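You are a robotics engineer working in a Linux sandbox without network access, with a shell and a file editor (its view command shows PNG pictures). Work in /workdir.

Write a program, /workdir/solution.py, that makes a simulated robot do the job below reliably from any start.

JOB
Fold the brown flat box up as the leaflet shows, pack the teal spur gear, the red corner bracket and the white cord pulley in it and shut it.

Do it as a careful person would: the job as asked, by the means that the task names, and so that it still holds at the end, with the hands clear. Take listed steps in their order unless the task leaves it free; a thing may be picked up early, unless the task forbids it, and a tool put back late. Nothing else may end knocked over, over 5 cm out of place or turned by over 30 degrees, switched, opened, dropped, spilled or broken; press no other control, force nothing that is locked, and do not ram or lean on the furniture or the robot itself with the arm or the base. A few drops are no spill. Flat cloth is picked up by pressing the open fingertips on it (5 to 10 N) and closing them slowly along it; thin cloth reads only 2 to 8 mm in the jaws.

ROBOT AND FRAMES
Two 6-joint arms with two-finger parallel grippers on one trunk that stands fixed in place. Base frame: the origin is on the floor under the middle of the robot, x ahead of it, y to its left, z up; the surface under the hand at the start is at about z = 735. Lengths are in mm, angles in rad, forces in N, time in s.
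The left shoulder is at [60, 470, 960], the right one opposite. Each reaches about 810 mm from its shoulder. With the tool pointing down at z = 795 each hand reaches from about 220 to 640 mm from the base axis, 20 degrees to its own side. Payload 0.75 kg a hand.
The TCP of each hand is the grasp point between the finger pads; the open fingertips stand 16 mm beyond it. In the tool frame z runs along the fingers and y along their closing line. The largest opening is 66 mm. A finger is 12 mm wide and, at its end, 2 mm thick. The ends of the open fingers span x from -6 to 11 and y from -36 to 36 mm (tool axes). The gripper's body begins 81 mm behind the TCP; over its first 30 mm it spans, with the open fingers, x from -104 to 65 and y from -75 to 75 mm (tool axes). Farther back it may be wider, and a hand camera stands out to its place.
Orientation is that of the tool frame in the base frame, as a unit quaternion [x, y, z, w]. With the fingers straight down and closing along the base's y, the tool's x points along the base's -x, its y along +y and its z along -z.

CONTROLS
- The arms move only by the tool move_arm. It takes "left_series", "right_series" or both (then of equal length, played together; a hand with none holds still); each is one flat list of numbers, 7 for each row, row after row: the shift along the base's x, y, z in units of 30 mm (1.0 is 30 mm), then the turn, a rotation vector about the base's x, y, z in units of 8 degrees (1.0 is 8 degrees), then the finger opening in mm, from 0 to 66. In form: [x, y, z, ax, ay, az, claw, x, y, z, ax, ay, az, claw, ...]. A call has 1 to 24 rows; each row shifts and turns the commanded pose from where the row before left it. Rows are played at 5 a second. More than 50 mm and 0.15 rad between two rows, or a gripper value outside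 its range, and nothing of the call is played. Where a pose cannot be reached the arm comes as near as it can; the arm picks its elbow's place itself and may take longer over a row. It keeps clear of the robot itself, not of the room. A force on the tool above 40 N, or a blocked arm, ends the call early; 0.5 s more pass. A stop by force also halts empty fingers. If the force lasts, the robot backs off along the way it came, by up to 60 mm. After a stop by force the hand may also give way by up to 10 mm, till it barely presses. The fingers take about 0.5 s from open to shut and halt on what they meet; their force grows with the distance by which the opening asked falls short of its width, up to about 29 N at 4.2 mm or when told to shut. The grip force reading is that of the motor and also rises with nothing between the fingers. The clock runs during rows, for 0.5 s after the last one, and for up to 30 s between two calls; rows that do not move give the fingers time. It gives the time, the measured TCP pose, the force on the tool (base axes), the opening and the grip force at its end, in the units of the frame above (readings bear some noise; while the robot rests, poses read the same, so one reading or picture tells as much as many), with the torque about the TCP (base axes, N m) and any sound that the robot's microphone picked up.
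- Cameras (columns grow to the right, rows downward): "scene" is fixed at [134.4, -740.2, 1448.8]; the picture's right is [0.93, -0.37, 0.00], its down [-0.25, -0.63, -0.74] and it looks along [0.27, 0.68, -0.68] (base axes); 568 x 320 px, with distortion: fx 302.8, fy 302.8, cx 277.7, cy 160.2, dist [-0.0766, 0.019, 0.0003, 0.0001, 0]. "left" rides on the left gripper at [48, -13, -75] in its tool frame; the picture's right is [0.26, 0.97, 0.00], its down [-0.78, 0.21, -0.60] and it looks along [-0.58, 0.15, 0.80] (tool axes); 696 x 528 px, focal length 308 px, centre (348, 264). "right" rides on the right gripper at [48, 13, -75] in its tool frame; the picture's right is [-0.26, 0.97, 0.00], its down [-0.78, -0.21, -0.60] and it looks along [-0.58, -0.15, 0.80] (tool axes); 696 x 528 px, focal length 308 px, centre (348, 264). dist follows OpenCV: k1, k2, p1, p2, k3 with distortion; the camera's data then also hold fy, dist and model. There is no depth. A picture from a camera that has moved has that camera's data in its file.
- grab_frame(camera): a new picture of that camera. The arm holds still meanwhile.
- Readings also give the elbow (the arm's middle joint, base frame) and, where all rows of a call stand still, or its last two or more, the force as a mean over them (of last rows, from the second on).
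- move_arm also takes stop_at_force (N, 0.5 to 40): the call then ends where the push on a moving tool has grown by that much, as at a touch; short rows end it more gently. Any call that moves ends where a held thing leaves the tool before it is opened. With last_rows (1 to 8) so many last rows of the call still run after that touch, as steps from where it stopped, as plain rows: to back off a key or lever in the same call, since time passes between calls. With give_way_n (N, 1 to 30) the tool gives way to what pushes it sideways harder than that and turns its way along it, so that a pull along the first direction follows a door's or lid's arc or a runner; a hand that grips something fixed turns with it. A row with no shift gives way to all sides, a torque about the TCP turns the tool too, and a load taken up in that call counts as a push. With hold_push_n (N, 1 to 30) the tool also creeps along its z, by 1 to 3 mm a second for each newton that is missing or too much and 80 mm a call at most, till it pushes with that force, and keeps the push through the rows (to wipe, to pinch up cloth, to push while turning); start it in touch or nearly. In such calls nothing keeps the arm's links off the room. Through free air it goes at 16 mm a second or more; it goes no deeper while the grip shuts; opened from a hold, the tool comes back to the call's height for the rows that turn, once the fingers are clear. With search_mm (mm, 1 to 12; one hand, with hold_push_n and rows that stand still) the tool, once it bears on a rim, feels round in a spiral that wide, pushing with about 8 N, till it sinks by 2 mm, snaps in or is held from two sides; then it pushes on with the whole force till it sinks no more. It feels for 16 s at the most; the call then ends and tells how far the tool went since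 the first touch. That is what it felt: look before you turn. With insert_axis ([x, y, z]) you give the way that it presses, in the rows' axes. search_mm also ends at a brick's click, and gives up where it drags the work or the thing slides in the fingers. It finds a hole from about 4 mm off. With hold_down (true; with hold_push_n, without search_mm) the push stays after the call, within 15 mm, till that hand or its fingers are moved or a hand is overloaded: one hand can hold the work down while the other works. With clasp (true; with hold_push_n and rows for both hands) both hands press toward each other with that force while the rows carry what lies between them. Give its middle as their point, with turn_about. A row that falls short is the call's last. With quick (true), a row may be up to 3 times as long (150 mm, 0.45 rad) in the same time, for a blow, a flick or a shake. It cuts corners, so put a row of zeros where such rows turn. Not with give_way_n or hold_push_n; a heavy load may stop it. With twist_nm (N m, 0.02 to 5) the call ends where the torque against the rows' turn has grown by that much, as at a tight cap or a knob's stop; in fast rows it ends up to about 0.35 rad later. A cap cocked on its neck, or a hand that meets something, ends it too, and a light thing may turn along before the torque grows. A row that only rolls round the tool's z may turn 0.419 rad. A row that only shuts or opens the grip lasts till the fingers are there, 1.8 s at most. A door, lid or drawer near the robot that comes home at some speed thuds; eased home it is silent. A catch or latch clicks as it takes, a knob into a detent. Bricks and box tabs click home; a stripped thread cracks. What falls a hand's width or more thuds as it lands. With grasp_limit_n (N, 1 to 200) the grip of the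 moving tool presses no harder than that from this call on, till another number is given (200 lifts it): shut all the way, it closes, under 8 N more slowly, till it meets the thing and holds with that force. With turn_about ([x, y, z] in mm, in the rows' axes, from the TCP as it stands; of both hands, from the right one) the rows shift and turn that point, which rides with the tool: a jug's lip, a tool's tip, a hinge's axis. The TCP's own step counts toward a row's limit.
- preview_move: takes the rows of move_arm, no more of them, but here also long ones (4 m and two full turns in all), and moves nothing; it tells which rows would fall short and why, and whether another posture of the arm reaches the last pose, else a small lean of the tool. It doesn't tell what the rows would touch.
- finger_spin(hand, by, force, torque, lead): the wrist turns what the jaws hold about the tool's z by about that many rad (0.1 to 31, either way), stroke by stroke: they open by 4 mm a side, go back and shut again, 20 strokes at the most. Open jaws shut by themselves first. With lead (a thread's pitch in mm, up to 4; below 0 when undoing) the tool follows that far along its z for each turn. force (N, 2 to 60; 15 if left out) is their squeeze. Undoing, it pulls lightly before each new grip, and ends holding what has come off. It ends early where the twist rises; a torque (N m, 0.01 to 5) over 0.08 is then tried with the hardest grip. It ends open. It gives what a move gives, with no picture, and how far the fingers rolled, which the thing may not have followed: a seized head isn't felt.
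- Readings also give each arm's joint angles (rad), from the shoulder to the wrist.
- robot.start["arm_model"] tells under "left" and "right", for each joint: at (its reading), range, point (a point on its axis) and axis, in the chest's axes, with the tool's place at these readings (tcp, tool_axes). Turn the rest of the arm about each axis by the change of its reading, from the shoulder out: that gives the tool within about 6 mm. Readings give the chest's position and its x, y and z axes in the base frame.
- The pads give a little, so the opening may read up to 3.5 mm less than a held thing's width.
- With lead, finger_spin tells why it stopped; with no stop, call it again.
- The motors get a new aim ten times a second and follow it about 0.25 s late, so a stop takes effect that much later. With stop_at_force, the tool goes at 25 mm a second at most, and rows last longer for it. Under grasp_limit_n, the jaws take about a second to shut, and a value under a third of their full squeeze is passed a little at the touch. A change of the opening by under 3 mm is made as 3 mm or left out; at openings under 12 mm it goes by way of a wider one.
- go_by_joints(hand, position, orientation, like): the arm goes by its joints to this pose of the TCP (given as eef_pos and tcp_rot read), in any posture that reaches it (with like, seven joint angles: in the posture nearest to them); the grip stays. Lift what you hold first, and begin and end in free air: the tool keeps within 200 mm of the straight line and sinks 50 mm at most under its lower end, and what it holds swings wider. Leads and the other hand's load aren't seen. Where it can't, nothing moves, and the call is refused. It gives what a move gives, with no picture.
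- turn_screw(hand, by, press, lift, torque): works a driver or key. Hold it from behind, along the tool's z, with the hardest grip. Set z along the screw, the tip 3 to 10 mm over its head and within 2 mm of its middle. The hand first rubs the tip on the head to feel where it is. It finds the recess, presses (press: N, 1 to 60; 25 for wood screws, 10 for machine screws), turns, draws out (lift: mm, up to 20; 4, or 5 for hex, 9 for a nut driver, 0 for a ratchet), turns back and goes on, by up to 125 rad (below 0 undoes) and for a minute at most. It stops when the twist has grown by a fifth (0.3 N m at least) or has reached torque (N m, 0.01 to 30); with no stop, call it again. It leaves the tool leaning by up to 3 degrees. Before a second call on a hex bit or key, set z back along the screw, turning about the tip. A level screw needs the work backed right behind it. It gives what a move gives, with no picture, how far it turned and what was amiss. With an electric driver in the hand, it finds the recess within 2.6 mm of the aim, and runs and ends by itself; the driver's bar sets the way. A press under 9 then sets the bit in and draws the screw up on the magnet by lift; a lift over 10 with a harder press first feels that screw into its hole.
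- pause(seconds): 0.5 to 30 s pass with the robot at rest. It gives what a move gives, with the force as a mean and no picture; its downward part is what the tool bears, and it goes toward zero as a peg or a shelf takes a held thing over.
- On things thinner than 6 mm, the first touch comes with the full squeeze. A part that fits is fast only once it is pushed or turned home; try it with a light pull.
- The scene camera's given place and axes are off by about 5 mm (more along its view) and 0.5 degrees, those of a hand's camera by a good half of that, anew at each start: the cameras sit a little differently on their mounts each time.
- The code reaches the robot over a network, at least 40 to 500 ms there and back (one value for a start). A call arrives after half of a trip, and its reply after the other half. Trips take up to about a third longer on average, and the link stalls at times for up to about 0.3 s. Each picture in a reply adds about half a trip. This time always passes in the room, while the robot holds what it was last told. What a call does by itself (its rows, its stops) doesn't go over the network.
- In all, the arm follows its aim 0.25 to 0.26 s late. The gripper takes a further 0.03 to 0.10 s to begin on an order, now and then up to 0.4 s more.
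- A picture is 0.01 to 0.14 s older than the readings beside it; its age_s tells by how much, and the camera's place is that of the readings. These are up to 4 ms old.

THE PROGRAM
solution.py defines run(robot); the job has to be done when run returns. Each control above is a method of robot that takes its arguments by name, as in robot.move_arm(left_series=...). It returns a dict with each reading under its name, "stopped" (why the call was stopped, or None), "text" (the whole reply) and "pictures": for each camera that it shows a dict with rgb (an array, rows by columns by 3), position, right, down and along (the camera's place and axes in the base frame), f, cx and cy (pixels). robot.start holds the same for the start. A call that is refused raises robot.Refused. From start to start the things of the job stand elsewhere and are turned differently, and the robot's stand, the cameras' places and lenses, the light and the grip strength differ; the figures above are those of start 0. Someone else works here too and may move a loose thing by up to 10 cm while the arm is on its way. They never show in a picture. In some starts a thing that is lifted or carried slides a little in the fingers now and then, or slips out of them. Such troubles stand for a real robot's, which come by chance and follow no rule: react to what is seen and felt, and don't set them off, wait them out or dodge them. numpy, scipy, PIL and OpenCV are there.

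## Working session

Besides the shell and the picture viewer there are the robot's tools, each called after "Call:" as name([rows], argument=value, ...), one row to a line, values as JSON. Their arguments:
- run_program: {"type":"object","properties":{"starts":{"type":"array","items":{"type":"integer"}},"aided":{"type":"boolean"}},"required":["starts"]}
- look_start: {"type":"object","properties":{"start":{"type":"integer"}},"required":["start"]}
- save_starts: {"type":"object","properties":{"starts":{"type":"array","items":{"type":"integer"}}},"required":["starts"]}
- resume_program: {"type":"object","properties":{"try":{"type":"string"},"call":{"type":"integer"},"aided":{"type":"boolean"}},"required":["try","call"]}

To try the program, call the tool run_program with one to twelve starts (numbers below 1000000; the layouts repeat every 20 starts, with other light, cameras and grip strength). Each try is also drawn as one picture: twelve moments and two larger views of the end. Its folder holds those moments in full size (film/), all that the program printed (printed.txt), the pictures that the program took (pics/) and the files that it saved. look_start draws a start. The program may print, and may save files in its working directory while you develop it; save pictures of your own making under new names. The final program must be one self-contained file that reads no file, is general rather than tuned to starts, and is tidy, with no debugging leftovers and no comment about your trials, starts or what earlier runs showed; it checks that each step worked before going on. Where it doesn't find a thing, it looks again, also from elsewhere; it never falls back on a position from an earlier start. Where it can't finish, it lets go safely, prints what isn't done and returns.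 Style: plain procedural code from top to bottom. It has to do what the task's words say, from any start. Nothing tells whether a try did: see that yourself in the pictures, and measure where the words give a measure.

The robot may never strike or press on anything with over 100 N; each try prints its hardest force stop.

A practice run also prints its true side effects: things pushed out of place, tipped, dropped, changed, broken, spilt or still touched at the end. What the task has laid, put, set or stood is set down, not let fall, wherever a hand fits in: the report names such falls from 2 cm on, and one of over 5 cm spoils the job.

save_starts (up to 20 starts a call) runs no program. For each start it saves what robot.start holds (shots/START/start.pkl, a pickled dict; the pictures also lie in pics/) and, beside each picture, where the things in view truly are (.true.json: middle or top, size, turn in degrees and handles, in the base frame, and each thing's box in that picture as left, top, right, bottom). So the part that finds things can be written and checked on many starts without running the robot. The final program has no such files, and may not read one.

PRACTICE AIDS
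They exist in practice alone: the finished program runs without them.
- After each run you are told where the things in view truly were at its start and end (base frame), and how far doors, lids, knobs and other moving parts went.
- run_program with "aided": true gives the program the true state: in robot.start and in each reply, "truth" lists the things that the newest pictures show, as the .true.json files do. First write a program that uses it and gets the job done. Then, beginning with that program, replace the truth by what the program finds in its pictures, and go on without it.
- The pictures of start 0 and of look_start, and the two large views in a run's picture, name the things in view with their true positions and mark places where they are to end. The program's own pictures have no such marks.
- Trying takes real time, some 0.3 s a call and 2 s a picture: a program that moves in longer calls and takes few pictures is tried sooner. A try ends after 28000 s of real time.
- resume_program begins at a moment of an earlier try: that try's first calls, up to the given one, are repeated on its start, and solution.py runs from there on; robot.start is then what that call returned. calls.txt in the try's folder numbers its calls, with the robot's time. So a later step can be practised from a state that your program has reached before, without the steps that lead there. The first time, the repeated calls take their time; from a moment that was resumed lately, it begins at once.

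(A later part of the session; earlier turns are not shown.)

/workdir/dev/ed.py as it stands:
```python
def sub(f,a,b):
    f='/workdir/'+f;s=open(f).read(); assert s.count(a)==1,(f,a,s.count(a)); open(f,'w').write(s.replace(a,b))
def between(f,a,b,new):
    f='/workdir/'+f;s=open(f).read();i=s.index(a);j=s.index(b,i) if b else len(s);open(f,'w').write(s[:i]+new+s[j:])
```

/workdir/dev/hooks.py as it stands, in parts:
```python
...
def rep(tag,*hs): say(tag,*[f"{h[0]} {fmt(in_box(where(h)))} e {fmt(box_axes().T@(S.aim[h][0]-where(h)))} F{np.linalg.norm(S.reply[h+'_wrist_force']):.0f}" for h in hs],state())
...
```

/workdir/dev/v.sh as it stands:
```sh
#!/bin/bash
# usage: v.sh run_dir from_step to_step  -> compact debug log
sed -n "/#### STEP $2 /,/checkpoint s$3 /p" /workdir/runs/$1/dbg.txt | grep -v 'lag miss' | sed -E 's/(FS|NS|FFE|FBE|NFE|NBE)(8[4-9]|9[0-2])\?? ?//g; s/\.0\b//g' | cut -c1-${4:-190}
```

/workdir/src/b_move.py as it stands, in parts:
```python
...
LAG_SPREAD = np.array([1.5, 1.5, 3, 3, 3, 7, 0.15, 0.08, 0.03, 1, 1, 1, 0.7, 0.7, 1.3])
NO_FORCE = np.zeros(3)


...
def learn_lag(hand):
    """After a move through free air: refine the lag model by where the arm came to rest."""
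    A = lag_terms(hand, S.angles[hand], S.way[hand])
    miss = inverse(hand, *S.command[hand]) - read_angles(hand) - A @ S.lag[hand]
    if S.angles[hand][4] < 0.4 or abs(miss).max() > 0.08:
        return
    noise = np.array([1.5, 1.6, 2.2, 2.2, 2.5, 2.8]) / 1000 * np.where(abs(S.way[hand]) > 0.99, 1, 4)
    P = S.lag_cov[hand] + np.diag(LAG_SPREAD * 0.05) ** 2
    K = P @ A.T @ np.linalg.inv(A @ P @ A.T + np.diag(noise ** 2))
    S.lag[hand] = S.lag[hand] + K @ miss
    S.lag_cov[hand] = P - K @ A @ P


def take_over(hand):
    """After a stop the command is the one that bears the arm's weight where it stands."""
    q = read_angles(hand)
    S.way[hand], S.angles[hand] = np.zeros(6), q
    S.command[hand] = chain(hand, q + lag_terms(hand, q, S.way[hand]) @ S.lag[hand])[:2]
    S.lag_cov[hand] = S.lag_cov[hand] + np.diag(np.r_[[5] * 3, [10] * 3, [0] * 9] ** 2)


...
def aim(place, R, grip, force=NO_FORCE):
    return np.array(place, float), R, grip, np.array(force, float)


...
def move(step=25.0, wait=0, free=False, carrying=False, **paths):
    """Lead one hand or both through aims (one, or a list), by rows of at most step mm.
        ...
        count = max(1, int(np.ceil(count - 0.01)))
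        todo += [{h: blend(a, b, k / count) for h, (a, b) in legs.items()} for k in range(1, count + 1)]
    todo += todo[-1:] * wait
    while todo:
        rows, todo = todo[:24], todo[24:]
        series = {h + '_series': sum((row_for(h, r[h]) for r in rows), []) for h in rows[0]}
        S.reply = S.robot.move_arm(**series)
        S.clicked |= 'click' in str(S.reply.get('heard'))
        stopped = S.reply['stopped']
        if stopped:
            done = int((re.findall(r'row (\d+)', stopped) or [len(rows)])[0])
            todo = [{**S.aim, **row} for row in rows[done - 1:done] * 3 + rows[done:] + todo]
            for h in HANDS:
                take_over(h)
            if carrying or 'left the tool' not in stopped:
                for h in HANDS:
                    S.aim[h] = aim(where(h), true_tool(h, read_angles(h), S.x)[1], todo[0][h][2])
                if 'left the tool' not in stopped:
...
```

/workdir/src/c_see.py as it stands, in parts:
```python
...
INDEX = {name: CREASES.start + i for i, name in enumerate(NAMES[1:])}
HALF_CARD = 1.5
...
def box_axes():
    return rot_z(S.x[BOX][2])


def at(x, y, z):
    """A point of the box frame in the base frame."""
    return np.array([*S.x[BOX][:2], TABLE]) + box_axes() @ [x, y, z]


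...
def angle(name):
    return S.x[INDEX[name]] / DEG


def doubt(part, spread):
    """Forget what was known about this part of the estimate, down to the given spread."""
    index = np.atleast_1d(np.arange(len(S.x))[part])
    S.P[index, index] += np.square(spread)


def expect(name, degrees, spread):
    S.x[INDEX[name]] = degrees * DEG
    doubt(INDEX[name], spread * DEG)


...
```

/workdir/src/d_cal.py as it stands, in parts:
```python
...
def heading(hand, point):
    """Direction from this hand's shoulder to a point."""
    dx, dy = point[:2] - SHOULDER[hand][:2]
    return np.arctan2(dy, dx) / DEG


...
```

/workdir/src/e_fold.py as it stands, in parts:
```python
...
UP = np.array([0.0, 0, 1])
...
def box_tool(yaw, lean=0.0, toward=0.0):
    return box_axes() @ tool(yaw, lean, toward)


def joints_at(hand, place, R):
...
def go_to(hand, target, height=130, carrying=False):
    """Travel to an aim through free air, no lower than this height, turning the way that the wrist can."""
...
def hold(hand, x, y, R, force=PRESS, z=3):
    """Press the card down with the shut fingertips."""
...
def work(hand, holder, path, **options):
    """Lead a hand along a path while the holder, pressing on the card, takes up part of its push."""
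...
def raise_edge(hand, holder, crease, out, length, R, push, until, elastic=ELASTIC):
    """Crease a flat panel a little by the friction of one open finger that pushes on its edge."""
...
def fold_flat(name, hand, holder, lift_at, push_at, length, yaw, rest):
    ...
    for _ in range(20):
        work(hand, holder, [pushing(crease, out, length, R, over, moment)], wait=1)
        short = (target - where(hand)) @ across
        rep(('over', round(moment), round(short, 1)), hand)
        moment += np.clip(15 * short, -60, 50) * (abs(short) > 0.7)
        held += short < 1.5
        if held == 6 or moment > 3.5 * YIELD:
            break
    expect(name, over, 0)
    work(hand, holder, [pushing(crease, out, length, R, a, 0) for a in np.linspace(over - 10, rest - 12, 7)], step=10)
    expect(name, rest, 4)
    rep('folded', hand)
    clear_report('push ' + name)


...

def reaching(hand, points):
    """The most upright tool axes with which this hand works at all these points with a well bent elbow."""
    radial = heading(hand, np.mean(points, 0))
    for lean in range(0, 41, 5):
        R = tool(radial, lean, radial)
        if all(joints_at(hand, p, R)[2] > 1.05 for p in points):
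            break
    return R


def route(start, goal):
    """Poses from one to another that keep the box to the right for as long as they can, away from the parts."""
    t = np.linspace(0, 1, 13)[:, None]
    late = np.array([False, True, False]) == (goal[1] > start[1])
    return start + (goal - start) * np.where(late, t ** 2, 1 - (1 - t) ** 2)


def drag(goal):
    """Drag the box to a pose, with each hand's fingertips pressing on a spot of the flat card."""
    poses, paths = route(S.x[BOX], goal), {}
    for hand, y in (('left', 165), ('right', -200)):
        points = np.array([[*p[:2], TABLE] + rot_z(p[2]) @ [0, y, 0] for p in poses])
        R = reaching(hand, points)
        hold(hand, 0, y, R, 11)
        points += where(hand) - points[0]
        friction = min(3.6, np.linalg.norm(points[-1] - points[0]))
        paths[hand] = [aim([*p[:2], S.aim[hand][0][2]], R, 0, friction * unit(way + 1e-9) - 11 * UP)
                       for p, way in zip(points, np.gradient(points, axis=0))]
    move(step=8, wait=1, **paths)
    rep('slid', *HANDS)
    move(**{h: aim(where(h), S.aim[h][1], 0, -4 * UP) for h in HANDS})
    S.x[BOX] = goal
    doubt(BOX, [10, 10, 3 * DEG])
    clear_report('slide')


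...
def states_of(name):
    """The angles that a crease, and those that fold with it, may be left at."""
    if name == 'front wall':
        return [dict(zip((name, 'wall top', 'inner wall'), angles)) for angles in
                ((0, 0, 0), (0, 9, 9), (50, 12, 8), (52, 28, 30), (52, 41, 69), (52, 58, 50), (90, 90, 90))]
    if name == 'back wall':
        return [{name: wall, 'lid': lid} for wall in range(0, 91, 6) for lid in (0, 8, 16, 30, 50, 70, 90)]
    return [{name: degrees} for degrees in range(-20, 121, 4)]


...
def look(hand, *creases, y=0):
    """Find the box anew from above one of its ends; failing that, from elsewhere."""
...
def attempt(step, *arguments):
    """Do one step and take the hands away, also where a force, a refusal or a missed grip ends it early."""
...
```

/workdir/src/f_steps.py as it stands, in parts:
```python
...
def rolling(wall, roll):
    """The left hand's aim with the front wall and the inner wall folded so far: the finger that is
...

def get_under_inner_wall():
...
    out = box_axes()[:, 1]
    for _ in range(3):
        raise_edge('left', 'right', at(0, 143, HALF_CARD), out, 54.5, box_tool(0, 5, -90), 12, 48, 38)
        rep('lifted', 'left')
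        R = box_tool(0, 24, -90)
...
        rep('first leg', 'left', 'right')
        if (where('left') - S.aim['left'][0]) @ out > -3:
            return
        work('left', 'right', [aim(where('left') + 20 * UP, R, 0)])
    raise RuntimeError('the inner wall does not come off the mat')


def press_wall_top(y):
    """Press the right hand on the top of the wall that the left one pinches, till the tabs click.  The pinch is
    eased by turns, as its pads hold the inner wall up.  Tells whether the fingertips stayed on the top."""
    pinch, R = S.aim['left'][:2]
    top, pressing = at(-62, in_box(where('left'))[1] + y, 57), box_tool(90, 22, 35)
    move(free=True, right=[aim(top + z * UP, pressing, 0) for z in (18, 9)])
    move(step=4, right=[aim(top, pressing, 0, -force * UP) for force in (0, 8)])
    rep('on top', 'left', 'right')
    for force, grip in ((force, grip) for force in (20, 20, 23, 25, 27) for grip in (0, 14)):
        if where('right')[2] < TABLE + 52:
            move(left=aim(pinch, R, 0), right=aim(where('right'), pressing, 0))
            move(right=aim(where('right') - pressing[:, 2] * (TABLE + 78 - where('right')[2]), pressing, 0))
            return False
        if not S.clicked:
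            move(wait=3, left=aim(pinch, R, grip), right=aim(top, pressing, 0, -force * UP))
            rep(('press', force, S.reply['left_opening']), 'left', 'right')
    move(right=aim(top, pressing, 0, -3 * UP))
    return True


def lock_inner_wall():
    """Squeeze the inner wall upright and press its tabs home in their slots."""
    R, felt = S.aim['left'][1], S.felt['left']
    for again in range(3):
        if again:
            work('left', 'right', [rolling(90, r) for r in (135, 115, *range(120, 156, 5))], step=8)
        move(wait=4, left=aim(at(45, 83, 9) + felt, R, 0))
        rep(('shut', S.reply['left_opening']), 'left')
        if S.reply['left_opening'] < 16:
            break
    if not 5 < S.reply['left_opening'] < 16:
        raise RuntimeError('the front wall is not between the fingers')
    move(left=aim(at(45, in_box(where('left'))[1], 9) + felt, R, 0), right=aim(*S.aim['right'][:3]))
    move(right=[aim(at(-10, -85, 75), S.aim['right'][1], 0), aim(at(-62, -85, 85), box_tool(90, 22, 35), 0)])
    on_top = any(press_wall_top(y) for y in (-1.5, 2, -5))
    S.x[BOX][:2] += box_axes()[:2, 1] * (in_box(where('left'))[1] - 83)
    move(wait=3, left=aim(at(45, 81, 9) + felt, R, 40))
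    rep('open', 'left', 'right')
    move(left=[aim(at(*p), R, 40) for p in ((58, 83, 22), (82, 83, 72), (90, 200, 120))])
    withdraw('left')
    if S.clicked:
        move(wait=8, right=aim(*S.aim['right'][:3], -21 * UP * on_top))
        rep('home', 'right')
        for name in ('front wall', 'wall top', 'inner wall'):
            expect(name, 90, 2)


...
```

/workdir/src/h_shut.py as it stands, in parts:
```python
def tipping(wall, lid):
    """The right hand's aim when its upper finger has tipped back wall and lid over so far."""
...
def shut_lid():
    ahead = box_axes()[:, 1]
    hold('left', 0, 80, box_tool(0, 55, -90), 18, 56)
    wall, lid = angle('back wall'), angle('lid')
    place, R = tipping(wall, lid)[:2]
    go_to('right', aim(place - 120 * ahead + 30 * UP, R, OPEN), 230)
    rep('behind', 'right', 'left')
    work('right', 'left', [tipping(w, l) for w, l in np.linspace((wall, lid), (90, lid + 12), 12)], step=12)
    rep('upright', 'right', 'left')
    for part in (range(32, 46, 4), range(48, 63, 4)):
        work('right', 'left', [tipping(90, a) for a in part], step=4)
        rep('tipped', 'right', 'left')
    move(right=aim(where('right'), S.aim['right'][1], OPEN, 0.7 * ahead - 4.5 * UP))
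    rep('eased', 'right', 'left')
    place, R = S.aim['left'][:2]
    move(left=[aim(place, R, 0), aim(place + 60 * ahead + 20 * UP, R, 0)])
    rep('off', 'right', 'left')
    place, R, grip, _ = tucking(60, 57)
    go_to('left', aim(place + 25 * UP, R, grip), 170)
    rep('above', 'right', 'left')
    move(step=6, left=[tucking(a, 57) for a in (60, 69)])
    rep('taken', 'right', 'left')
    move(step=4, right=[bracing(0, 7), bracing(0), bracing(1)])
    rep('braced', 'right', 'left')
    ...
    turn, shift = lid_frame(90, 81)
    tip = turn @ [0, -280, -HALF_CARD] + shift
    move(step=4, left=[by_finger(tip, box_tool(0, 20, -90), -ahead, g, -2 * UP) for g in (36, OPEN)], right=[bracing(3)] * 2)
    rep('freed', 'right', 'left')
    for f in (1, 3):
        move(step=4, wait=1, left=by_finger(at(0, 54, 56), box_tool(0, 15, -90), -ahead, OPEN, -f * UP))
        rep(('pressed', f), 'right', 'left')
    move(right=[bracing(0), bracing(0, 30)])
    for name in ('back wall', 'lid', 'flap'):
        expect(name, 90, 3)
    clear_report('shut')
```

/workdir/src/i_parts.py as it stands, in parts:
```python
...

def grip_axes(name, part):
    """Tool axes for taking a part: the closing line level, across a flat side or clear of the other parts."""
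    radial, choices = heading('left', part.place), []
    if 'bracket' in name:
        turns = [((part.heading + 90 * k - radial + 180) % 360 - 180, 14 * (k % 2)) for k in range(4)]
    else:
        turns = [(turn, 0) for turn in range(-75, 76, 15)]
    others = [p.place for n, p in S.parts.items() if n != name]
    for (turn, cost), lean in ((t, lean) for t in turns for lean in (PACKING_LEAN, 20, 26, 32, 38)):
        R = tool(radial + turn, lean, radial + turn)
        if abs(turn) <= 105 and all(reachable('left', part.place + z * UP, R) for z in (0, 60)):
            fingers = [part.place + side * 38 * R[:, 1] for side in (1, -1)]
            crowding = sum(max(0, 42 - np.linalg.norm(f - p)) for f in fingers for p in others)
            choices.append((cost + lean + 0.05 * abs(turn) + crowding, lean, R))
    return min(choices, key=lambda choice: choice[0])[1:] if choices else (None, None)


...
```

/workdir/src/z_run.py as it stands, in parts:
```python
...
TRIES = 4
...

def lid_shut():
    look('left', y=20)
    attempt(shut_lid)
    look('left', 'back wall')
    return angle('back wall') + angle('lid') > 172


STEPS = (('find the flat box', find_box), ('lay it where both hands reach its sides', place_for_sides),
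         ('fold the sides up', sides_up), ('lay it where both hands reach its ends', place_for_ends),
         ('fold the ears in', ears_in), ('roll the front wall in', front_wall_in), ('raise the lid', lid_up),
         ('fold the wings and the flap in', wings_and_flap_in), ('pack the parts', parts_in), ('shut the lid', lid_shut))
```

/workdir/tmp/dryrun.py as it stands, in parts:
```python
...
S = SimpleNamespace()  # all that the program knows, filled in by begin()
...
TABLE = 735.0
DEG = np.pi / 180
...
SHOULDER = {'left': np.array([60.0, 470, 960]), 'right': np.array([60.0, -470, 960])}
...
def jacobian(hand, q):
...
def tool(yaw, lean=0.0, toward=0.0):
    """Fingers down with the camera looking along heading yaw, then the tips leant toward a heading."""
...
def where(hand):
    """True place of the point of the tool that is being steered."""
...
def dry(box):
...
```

```bash
cd /workdir; dev/v.sh 051_start2 5 5 150 | head -16; dev/v.sh 051_start7 9 9 175| sed 's/FW90 WT7. IW10.//; s/FW9[78] NW9[5-8]//' | grep -v 'take over' | sed -n '2,20p'
```

```text
#### STEP 5 roll the front wall in t 629.7 real 701
look left True 93 E[367.7,-14.6,0.2 ] T[370,-17,0 ]
land l 1.1,165.8,2.9 e -1.1,-1.2,0.2 F15 r 3.2,-43.7,5.2 e -3.2,-0.3,-1.2 F31 T[371,-15,0 ]
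raised l -2.4,137.7,46.4 e 2.4,9.7,-2.5 F6 r 3.3,-43.6,5.1 e -3.3,-0.4,-1.1 F32 T[371,-15,0 FW2 WT20 IW42]
lifted l 0.3,171.8,48.8 e -0.3,0.8,0.4 F11 T[371,-15,0 WT8 IW20]
first leg l 46,180,28.2 e -1,4.7,-2.6 F7 r 3.5,-43.4,5.3 e -3.5,-0.6,-1.3 F31 T[371,-14,0 FW6 WT16 IW35]
land l -3.3,157.3,3.6 e 3.3,7.4,-0.6 F11 r 3.7,-43.1,5.2 e -3.7,-0.9,-1.2 F30 T[371,-14,0 WT7 IW20]
raised l -8.2,132.7,42.8 e 8.2,14.6,1 F6 r 4,-42.5,5.5 e -4,-1.5,-1.5 F30 T[371,-14,0 FW14 WT16 IW34]
lifted l 1.4,171.2,66.4 e -1.4,1.4,-0.7 F12 T[371,-14,0 FW2 WT7 IW20]
first leg l 44.8,179.9,29.5 e 0.2,4.8,-3.9 F6 r 4.1,-42.5,5.5 e -4.1,-1.5,-1.5 F27 T[371,-14,0 FW8 WT15 IW33]
land l -1.6,156.1,4.5 e 1.6,8.5,-1.8 F9 r 4.2,-42.4,5.5 e -4.2,-1.6,-1.5 F30 T[371,-14,0 WT8 IW21]
raised l -9,129.8,44.5 e 9,17.6,-1 F5 r 3.9,-42.3,5.5 e -3.9,-1.7,-1.5 F28 T[371,-13,0 FW18 WT15 IW32]
lifted l -0.6,171.1,68.3 e 0.6,1.5,-0.9 F11 T[371,-13,0 FW5 WT7 IW20]
first leg l 45.9,177.7,28.7 e -0.9,7,-3.4 F7 r 4,-42.2,5.4 e -4,-1.8,-1.4 F27 T[371,-13,0 FW15 WT13 IW30]
TROUBLE roll_front_wall () the inner wall does not come off the mat T[371,-13,0 FW17 WT13 IW29]
look left True 69 E[370.1,-25.1,-0.1 ] T[372,-27,0 FW6 WT8 IW20]
look left True 79 E[370.2,-12,-1.1 FW89 WT105 IW82 BW35 L17 FW95 NW98 FL56] T[369,-17,-2 FW90 WT89 IW90 BW38? L16  FL54]
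behind r 0.3,-301.4,72 e -0.3,-0.8,0.9 F6 l -0.4,78.6,53 e 0.4,1.4,4.6 F23 T[369,-17,-2 FW90 WT91 IW88 BW38? L16  FL54]
upright r -0.9,-84.2,70.7 e 0.9,0.4,2.4 F9 l -0.3,78.5,53 e 0.3,1.5,4.6 F22 T[369,-17,-2 FW90 WT92 IW88 BW90 L28  FL54?]
tipped r -0.8,-73,63.2 e 0.8,0.2,2.8 F11 l -0.3,78.5,52.9 e 0.3,1.5,4.8 F21 T[369,-17,-2 FW90 WT92 IW88 BW90 L45 ? FL54]
tipped r 1.1,-67.9,48.7 e -1.1,4.4,6.8 F13 l -0.3,78.6,52.9 e 0.3,1.4,4.8 F21 T[369,-17,-2 FW90 WT92 IW87 BW90 L64 ? FL54]
eased r 1.2,-67.8,46.4 e -0.1,-0,2.3 F12 l -0.3,78.5,52.9 e 0.3,1.5,4.8 F21 T[369,-17,-2 FW90 WT93 IW87 BW90 L66 ? FL55]
off r -0.6,-69.3,40.2 e 1.7,1.4,8.5 F4 l 3.8,141.9,76.1 e -3.8,-1.9,1.5 F9 T[376,53,-1 tilt8 FW90 WT92 IW87 BW61 L38  FL55?]
above r 1,-71.6,38.8 e 0.1,3.7,9.9 F3 l -1.7,54.1,151.9 e 1.7,1.4,-0.2 F4 T[361,89,-7 FW90? WT76 IW104 BW42 L30  FL50]
taken r 0.7,-71.7,38.5 e 0.4,3.8,10.2 F2 l 1.8,66.5,100.9 e -1.8,-1.6,2.7 F14 T[361,89,-7  BW42 L30  FL50?]
braced r -0.1,-66,68.7 e 0.1,-3.1,0.3 F9 l 1.6,66.9,100.8 e -1.6,-1.9,2.8 F13 T[361,89,-7 FW90? WT76 IW104 BW42 L30  FL50]
('flap', 81, 37) r -3.9,-61.3,69.7 e 3.9,-7.8,-0.7 F7 l -5.2,58.5,96.2 e 5.2,3,3.9 F12 T[361,89,-7 FW90? WT76 IW104 BW43 L30  FL50]
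('flap', 97, 33.8) r -4.6,-59.9,70.8 e 4.6,-9.2,-1.7 F7 l -7.1,50.7,97.4 e 7.1,7.8,1.2 F12 T[361,89,-7 FW90? WT76 IW104 BW44 L30  FL50]
('flap', 106, 30.9) r -4.6,-59.7,70.8 e 4.6,-9.4,-1.7 F8 l -6.7,48.4,99.1 e 6.7,8.3,-0.9 F11 T[361,89,-7 FW90? WT76 IW104 BW44 L30  FL50]
in r -4.5,-59.4,71.1 e 4.5,-9.7,-2.1 F5 l -7.6,54.2,69.8 e 7.6,8.4,-2.2 F4 T[361,89,-7  BW44 L30  FL50?]
freed r -5.5,-59.9,70.2 e 5.5,-9.2,-1.2 F5 l -0.3,84.8,63.4 e 0.3,-2.2,3.7 F12 T[361,89,-7  BW44 L30 ? FL50?]
('pressed', 1) r -5.3,-59.9,70.2 e 5.3,-9.2,-1.2 F4 l 0.9,86.7,46.6 e -0.9,-0.8,0.9 F10 T[361,89,-7  BW44 L30 ? FL50?]
('pressed', 3) r -5.2,-60,70.1 e 5.2,-9.1,-1.1 F5 l 0.8,86.4,45.1 e -0.8,-0.6,2.4 F5 T[361,89,-7  BW44 L30 ? FL50?]
CL shut
  scan 90 -> {'back wall': 60, 'lid': 0} 34035
```

```bash
cd /workdir; for s in 2 6 7 13; do echo "== $s"; dev/v.sh 051_start$s 1 1 130 | grep '^look\|slid' | sed -E 's/^look.*T\[/T[/; s/slid//' | tr '\n' ' ' | cut -c1-420; echo; done; grep 'lag miss' runs/051_start4/dbg.txt | tail -4; grep -h '^raised l' runs/051_start*/dbg.txt | grep WT | sed -E 's/raised l//; s/ r .* (FW[0-9]+ )?WT/ WT/' | tr '\n' ';' | cut -c1-700
```

```text
== 2
T[450,-174,-3 ]  l -29.3,241.1,5.1 e 4.3,1.2,0.1 F14 r -65.6,-130,5.3 e -7.3,8.5,-2.3 F30 T[415,-107,-8 ] CL e T[415,-106,-8 ]  l -4,175.8,3.5 e 2.6,1.9,0 F17 r -11.1,-191.2,5.3 e -5.1,3,-2.3 F24 T[409,-96,-9 ] CL e T[409,-95,-9 ] 

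== 6
T[468,-201,-1 ]  l -44.4,264.8,5.4 e 4.5,0.7,0.2 F10 r -91.9,-101.9,5.1 e -5.1,7.3,-2.1 F22 T[414,-111,-7 ] CL e T[414,-110,-7 ]  l -2.9,177.1,3.2 e 0.9,2.1,0.3 F16 r -17.5,-190,5.4 e -4.9,3,-2.4 F26 T[408,-101,-9 ] CL e T[409,-103,-9 ] 

== 7
T[448,-131,-3 ]  l -30.6,197,2.1 e 4.1,-0.4,2.3 F13 r -73.6,-168.7,4.4 e -1.2,3.7,-1.4 F23 T[410,-101,-8 ] CL e T[409,-101,-8 ] 

== 13
T[414,-66,-36 ]  l -63.9,136.2,4.5 e 0.3,-8.5,0.3 F16 r 89.5,-195.9,4.5 e 8.4,-3.4,-1.5 F26 T[419,-77,-16 ] CL e T[419,-76,-16 ]  l -21,157.7,3.2 e -2.7,-5.5,0.3 F17 r 9.1,-208.4,4.2 e 6.1,-3.5,-1.2 F27 T[416,-82,-13 ] CL e T[416,-81,-13 ]  l -11,164.7,3.4 e -3.6,-4.4,0.1 F17 r 0.7,-201.2,4.2 e 4,-4.1,-1.2 F27 T[417,-85,-12 ] CL e T[417,-85,-12 ] 

  lag miss left -2.7,18.8,1.4 2.2,0.3,0.3
  lag miss left -3.4,16.9,-6.1 1.8,1.5,-0.6
  lag miss left 1.2,14.5,-2.1 2.4,0.5,0.8
  lag miss left -2.8,14.4,-5.4 1.9,1.2,-0.6
 -2.9,136.5,47.1 e 2.9,10.8,-3.5 F5 WT20 IW42]; -8.2,132.5,44.2 e 8.2,14.9,-0.4 F6 WT16 IW33]; -4.5,136.0,46.2 e 4.5,11.3,-1.9 F7 WT29 IW21]; -5.1,134.4,45.3 e 5.1,13.0,-1.5 F7 WT26 IW25]; -2.4,137.7,46.4 e 2.4,9.7,-2.5 F6 WT20 IW42]; -8.2,132.7,42.8 e 8.2,14.6,1.0 F6 WT16 IW34]; -9.0,129.8,44.5 e 9.0,17.6,-1.0 F5 WT15 IW32]; -10.3,129.3,43.3 e 10.3,18.1,0.4 F6 WT14 IW30]; -10.2,128.6,44.1 e 10.2,18.7,-0.4 F6 WT14 IW30]; -10.5,128.8,43.9 e 10.5,18.5,0.1 F5 WT13 IW29]; -11.3,127.6,44.0 e 11.3,19.7,-0.4 F7 WT14 IW30]; -12.0,128.4,43.1 e 12.0,18.9,0.6 F6 WT13 IW29]; -12.0,128.2,43.9 e 12.0,19.1,0.1 F3 WT13 IW29]; -11.9,128.3,43.5 e 11.9,19.0,0.3 F6 WT13 IW29]; -12.2,127.1,45.1 e 12.2,20.2,-1.4 
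```

```bash
cd /workdir; sed -n '/STEP 1 /,/CL slide/p' runs/051_start4/dbg.txt | cut -c1-200 | tail -12; grep -c 'lag miss' runs/051_start*/dbg.txt | cut -c15- | tr '\n' ' '; echo; grep -h '^  ! ' runs/051_start*/dbg.txt | sed -E 's/[0-9]+/N/g' | cut -c1-150 | sort | uniq -c | sort -rn | head
```

```text
('set', 'red corner bracket', True, 29.4) l -317.9,325.5,2.0 e 2.1,-1.7,2.0 F4 T[474,-172,-20 ]
('down', 'white cord pulley', 14) l -33.5,263.4,1.3 e 3.2,-2.6,2.7 F19 T[474,-172,-20 ]
('gripped', 39.7) l -30.2,263.2,1.8 e -0.1,-2.3,2.2 F8 T[474,-172,-20 ]
spot white cord pulley 560.0,130.0,735.0
  lag miss left 0.1,-4.0,3.8 -0.4,-0.2,-0.3
('set', 'white cord pulley', True, 39.7) l -23.0,311.8,1.6 e 0.3,-3.6,2.4 F7 T[474,-172,-20 ]
in way [] brac 287.6,246.8 4 T[291.0, 243.0, 743.0] | gear 354.1,208.9 1 T[355.0, 204.0, 743.0] | pull 560.1,133.7 2 T[561.0, 128.0, 743.0]
look right True 99 E[476.0,-166.9,-20.0 ] T[474,-172,-20 ]
  ! 91 None left hand out of reach, approached as far as the arm can: row 21 (row 21: the arm can't take that pose from this posture; short by 10.0 mm and 0.035 rad)
slid l -102.4,182.7,14.8 e -16.5,28.2,-8.4 F12 r -43.0,-173.3,5.4 e -15.8,23.4,-2.4 F29 T[417,-124,-11 ]
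  ! 93 None left hand out of reach, approached as far as the arm can: row 3 (row 3: the arm can't take that pose from this posture; short by 6.0 mm and 0.017 rad)
CL slide
1/dbg.txt:7 10/dbg.txt:6 13/dbg.txt:6 2/dbg.txt:0 3/dbg.txt:2 4/dbg.txt:21 5/dbg.txt:2 6/dbg.txt:10 7/dbg.txt:7 9/dbg.txt:7 
     11   ! N stopped in row N (right hand): the held thing left the tool; the commanded pose is now the measured one stopped in row N (right hand): the held 
      8   ! N None heard: click, click
      3   ! N stopped in row N (left hand): the held thing left the tool; the commanded pose is now the measured one stopped in row N (left hand): the held th
      2   ! N None left hand out of reach, approached as far as the arm can: row N (row N: the arm can't take that pose from this posture; short by N.N mm and
      1   ! N None left hand out of reach, approached as far as the arm can: row N (row N: the arm would meet the robot's body; short by N.N mm and N.N rad)
```

```bash
cd /workdir; grep -B2 -A1 "robot's body" runs/051_start*/dbg.txt | cut -c10-170; python3 - <<'EOF'
exec(open('/workdir/dev/off.py').read())
S.x=np.zeros(59)
for r in (560,600,620,640,660,680,700,720):
    p=SHOULDER['left']*[1,1,0]+[r*.7071,-r*.7071,TABLE]
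    print(r,[(l,*np.round(joints_at('left',p,tool(-45,l,-45))[[2,4]],2)) for l in (0,10,20,30,40)].__repr__().replace('np.float64',''))
EOF
```

```text
start10/dbg.txt-look left False 45 E[370.9,-14.2,0.5 FS86 NS83 FFE83 FBE88 NFE83 NBE87 FW89 WT121 IW90 BW37 L16 FW94 NW93 FL56] T[374,-14,0 FS89 NS89 FFE90? FBE8
start10/dbg.txt-look right True 81 E[371.3,-14.5,0.5 FS86 NS84 FFE83 FBE88 NFE83 NBE87 FW89 WT127 IW94 BW37 L15 FW94 NW93 FL57] T[374,-14,0 FS89 NS89 FFE90? FBE8
start10/dbg.txt:  ! 426 None left hand out of reach, approached as far as the arm can: row 5 (row 5: the arm would meet the robot's body; short by 4.0 mm and 0.0
start10/dbg.txt-('down', 'white cord pulley', 14) l -121.9,225.6,13.4 e 0.5,-1.6,-9.4 F5 T[374,-14,0 FS89? NS89 FFE90? FBE87? NFE90 NBE86 FW90 WT92 IW88 BW37 L15
560 [(0, (0.95), (1.17)), (10, (1.23), (0.85)), (20, (1.45), (0.54)), (30, (1.63), (0.24)), (40, (1.77), (0.06))]
600 [(0, (0.37), (1.46)), (10, (0.92), (1.01)), (20, (1.21), (0.67)), (30, (1.41), (0.36)), (40, (1.57), (0.05))]
620 [(0, (0.2), (1.55)), (10, (0.71), (1.12)), (20, (1.06), (0.75)), (30, (1.29), (0.42)), (40, (1.47), (0.11))]
640 [(0, (0.2), (1.56)), (10, (0.2), (1.38)), (20, (0.89), (0.83)), (30, (1.16), (0.49)), (40, (1.35), (0.17))]
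660 [(0, (0.2), (1.56)), (10, (0.2), (1.38)), (20, (0.65), (0.95)), (30, (1.01), (0.57)), (40, (1.22), (0.24))]
680 [(0, (0.2), (1.56)), (10, (0.2), (1.38)), (20, (0.2), (1.19)), (30, (0.82), (0.67)), (40, (1.08), (0.32))]
700 [(0, (0.2), (1.56)), (10, (0.2), (1.38)), (20, (0.2), (1.19)), (30, (0.55), (0.81)), (40, (0.91), (0.41))]
720 [(0, (0.2), (1.56)), (10, (0.2), (1.38)), (20, (0.2), (1.19)), (30, (0.2), (0.99)), (40, (0.69), (0.52))]
```

```bash
cd /workdir; python3 - <<'EOF'
exec(open('/workdir/dev/ed.py').read())
f='src/b_move.py'
sub(f,"""    P = S.lag_cov[hand] + np.diag(LAG_SPREAD * 0.05) ** 2
""","""    P = S.lag_cov[hand] + np.diag(LAG_SPREAD * 0.05) ** 2
    if np.linalg.norm(jacobian(hand, S.angles[hand])[:3] @ miss) > 9:
        P = P + 4 * LOST_TRACK
""")
sub(f,"abs(miss).max() > 0.08","abs(miss).max() > 0.2")
sub(f,"S.lag_cov[hand] + np.diag(np.r_[[5] * 3, [10] * 3, [0] * 9] ** 2)","S.lag_cov[hand] + LOST_TRACK")
sub(f,"NO_FORCE = np.zeros(3)\n","LOST_TRACK = np.diag(np.r_[[5] * 3, [10] * 3, [0] * 9] ** 2)  # doubt added when the robot has changed the command\nNO_FORCE = np.zeros(3)\n")
sub(f,"        stopped = S.reply['stopped']\n","""        for h in re.findall(r'(left|right) hand out of reach', S.reply['text']):
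            S.lag_cov[h] = S.lag_cov[h] + LOST_TRACK
        stopped = S.reply['stopped']
""")
sub('src/c_see.py',"""    S.x[INDEX[name]] = degrees * DEG
    doubt(""","""    S.x[INDEX[name]] = degrees * DEG
    S.P[INDEX[name]] = S.P[:, INDEX[name]] = 0
    doubt(""")
f='src/e_fold.py'
sub(f,"    expect(name, over, 0)\n","")
between(f,'def reaching','def route','''def reaching(hand, point, radial):
    """The most upright tool axes with which this hand works at a point with elbow and wrist well bent."""
    for lean in range(41):
        R = tool(radial, lean, radial)
        q = joints_at(hand, point, R)
        if q[2] > 1.05 or q[4] < 0.45:
            break
    return R


''')
sub(f,"""        R = reaching(hand, points)
        hold(hand, 0, y, R, 11)
""","""        axes = [reaching(hand, p, heading(hand, points.mean(0))) for p in points]
        hold(hand, 0, y, axes[0], 11)
""")
sub(f,"for p, way in zip(points, np.gradient(points, axis=0))]","for p, R, way in zip(points, axes, np.gradient(points, axis=0))]")
sub(f,"((0, 0, 0), (0, 9, 9), (50","((0, 0, 0), (3, 8, 15), (50")
f='src/f_steps.py'
between(f,'def get_under_inner_wall','def press_wall_top','''def get_under_inner_wall():
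    """Crease the inner wall till it stands off the mat, and push the left fingers under it."""
    raise_edge('left', 'right', at(0, 143, HALF_CARD), box_axes()[:, 1], 54.5, box_tool(0, 5, -90), 12, 45, 38)
    for name in ('front wall', 'wall top', 'inner wall'):
        expect(name, 4, 5)
    rep('lifted', 'left')
    R = box_tool(0, 24, -90)
    go_to('left', aim(at(45, 208, 12) + S.felt['left'], R, 0), 40)
    move(step=4, left=aim(at(45, 208, 1) + S.felt['left'], R, 0))
    work('left', 'right', [rolling(0, r) for r in range(10, 46, 5)], step=8)
    rep('first leg', 'left', 'right')


''')
sub(f,"            expect(name, 90, 2)\n","            expect(name, 90, 0.5)\n")
f='src/h_shut.py'
sub(f,"hold('left', 0, 80, box_tool(0, 55, -90), 18, 56)","hold('left', 0, 84.5, box_tool(0, 55, -90), 15, 56)")
between(f,"    work('right', 'left', [tipping(w, l)","    move(right=aim(where('right')","""    bent = min(lid + 12, 58)
    work('right', 'left', [tipping(w, l) for w, l in np.linspace((wall, lid), (90, bent), 12)], step=12)
    rep('upright', 'right', 'left')
    work('right', 'left', [tipping(90, a) for a in np.linspace(bent, 60, 9)[1:]], step=4, wait=1)
    rep('tipped', 'right', 'left')
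""")
sub(f,"move(left=[aim(place, R, 0), aim(place + 60 * ahead + 20 * UP, R, 0)])","move(step=8, left=[aim(place + y * ahead + z * UP, R, 0) for y, z in ((0, 0), (3, 7), (3, 7), (60, 22))])")
open('/workdir/'+f,'a').write('''

def press_lid():
    hold('left', 0, 50, box_tool(0, 15, -90), 3, 80)
    move(step=4, wait=2, left=aim(at(0, 50, 57), *S.aim['left'][1:]))
''')
f='src/z_run.py'
between(f,'def lid_shut','STEPS =','''def lid_shut():
    look('left', y=20)
    for _ in range(TRIES):
        attempt(press_lid if angle('back wall') + angle('lid') > 150 else shut_lid)
        look('left', 'back wall', 'flap')
        if angle('back wall') + angle('lid') > 175:
            return True
    return False


''')
sub(f,"look('left', 'back wall', 'flap')","look('left', 'back wall')")
sub('src/h_shut.py',"""    for name in ('back wall', 'lid', 'flap'):
        expect(name, 90, 3)
""","""    for name, degrees, spread in (('back wall', 88, 2), ('lid', 92, 5), ('flap', 75, 15)):
        expect(name, degrees, spread)
""")
f='src/i_parts.py'
sub(f,"choices.append((cost + lean + 0.05 * abs(turn) + crowding, lean, R))","choices.append((cost + lean + 0.05 * abs(turn) + crowding + 3 * on_plate(part.place, R), lean, R))")
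sub(f,"def grip_axes(name, part):",'''def on_plate(tip, R):
    """How far the gripper's body would come into the room that the robot's own base plate needs."""
    corners = np.array([(x, side * y, -96) for x, y in ((-106, 23), (-22, 75), (22, 75), (66, 24)) for side in (1, -1)])
    x, _, z = (tip + corners @ R.T).T
    return max(0, np.minimum(186 - x, 843 - z).max())


def grip_axes(name, part):''')
EOF
cat > dev/d13.py <<'EOF'
for b in ((474,-172,-20),(468,-201,-1),(497,-9,6),(340,-31,12),(414,-66,-36)):
    dry(b);attempt(drag,np.array([406,-90,-10*DEG]))
EOF
./dry.sh dev/d13.py | grep slide; ./dry.sh dev/d10.py | tail -3; ./mk.sh dev/full.py
```

```text
CL slide lq4=45 llim=15
CL slide
CL slide
CL slide
CL slide
CL shut card=-27(rmotor/L)
CL after shut_lid
794.2000000000004
```

```bash
cd /workdir && ls src dev && wc -l src/*.py && cat mk.sh dev/full.py
```

```text
dev:
base0.py
base1.py
base2.py
base3.py
cal10.py
calib_off.py
d1.py
d10.py
d11.py
d12.py
d13.py
d2.py
d3.py
d4.py
d5.py
d6.py
d7.py
d8.py
d9.py
dry.py
e1.py
e10.py
e11.py
e12.py
e2.py
e3.py
e4.py
e5.py
e6.py
e7.py
e8.py
e9.py
ed.py
flatfit.py
full.py
hooks.py
kin.py
lay.py
off.py
ortho.py
sheet.py
t.sh
v.sh
x1.py
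x10.py
x11.py
x12.py
x13.py
x2.py
x3.py
x4.py
x5.py
x6.py
x7.py
x8.py
x9.py

src:
a_arm.py
b_move.py
c_see.py
d_cal.py
e_fold.py
f_steps.py
g_lid.py
h_shut.py
i_parts.py
z_run.py
  130 src/a_arm.py
  112 src/b_move.py
  314 src/c_see.py
   56 src/d_cal.py
  328 src/e_fold.py
  139 src/f_steps.py
   76 src/g_lid.py
   70 src/h_shut.py
  239 src/i_parts.py
  124 src/z_run.py
 1588 total
#!/bin/bash
# usage: mk.sh experiment.py [out] -> solution.py with hooks
cd /workdir; cat src/[a-z]_*.py dev/hooks.py dev/dry.py $1 > ${2:-solution.py}; python3 -m py_compile ${2:-solution.py}
def main(robot):
    begin(robot);steps()
```

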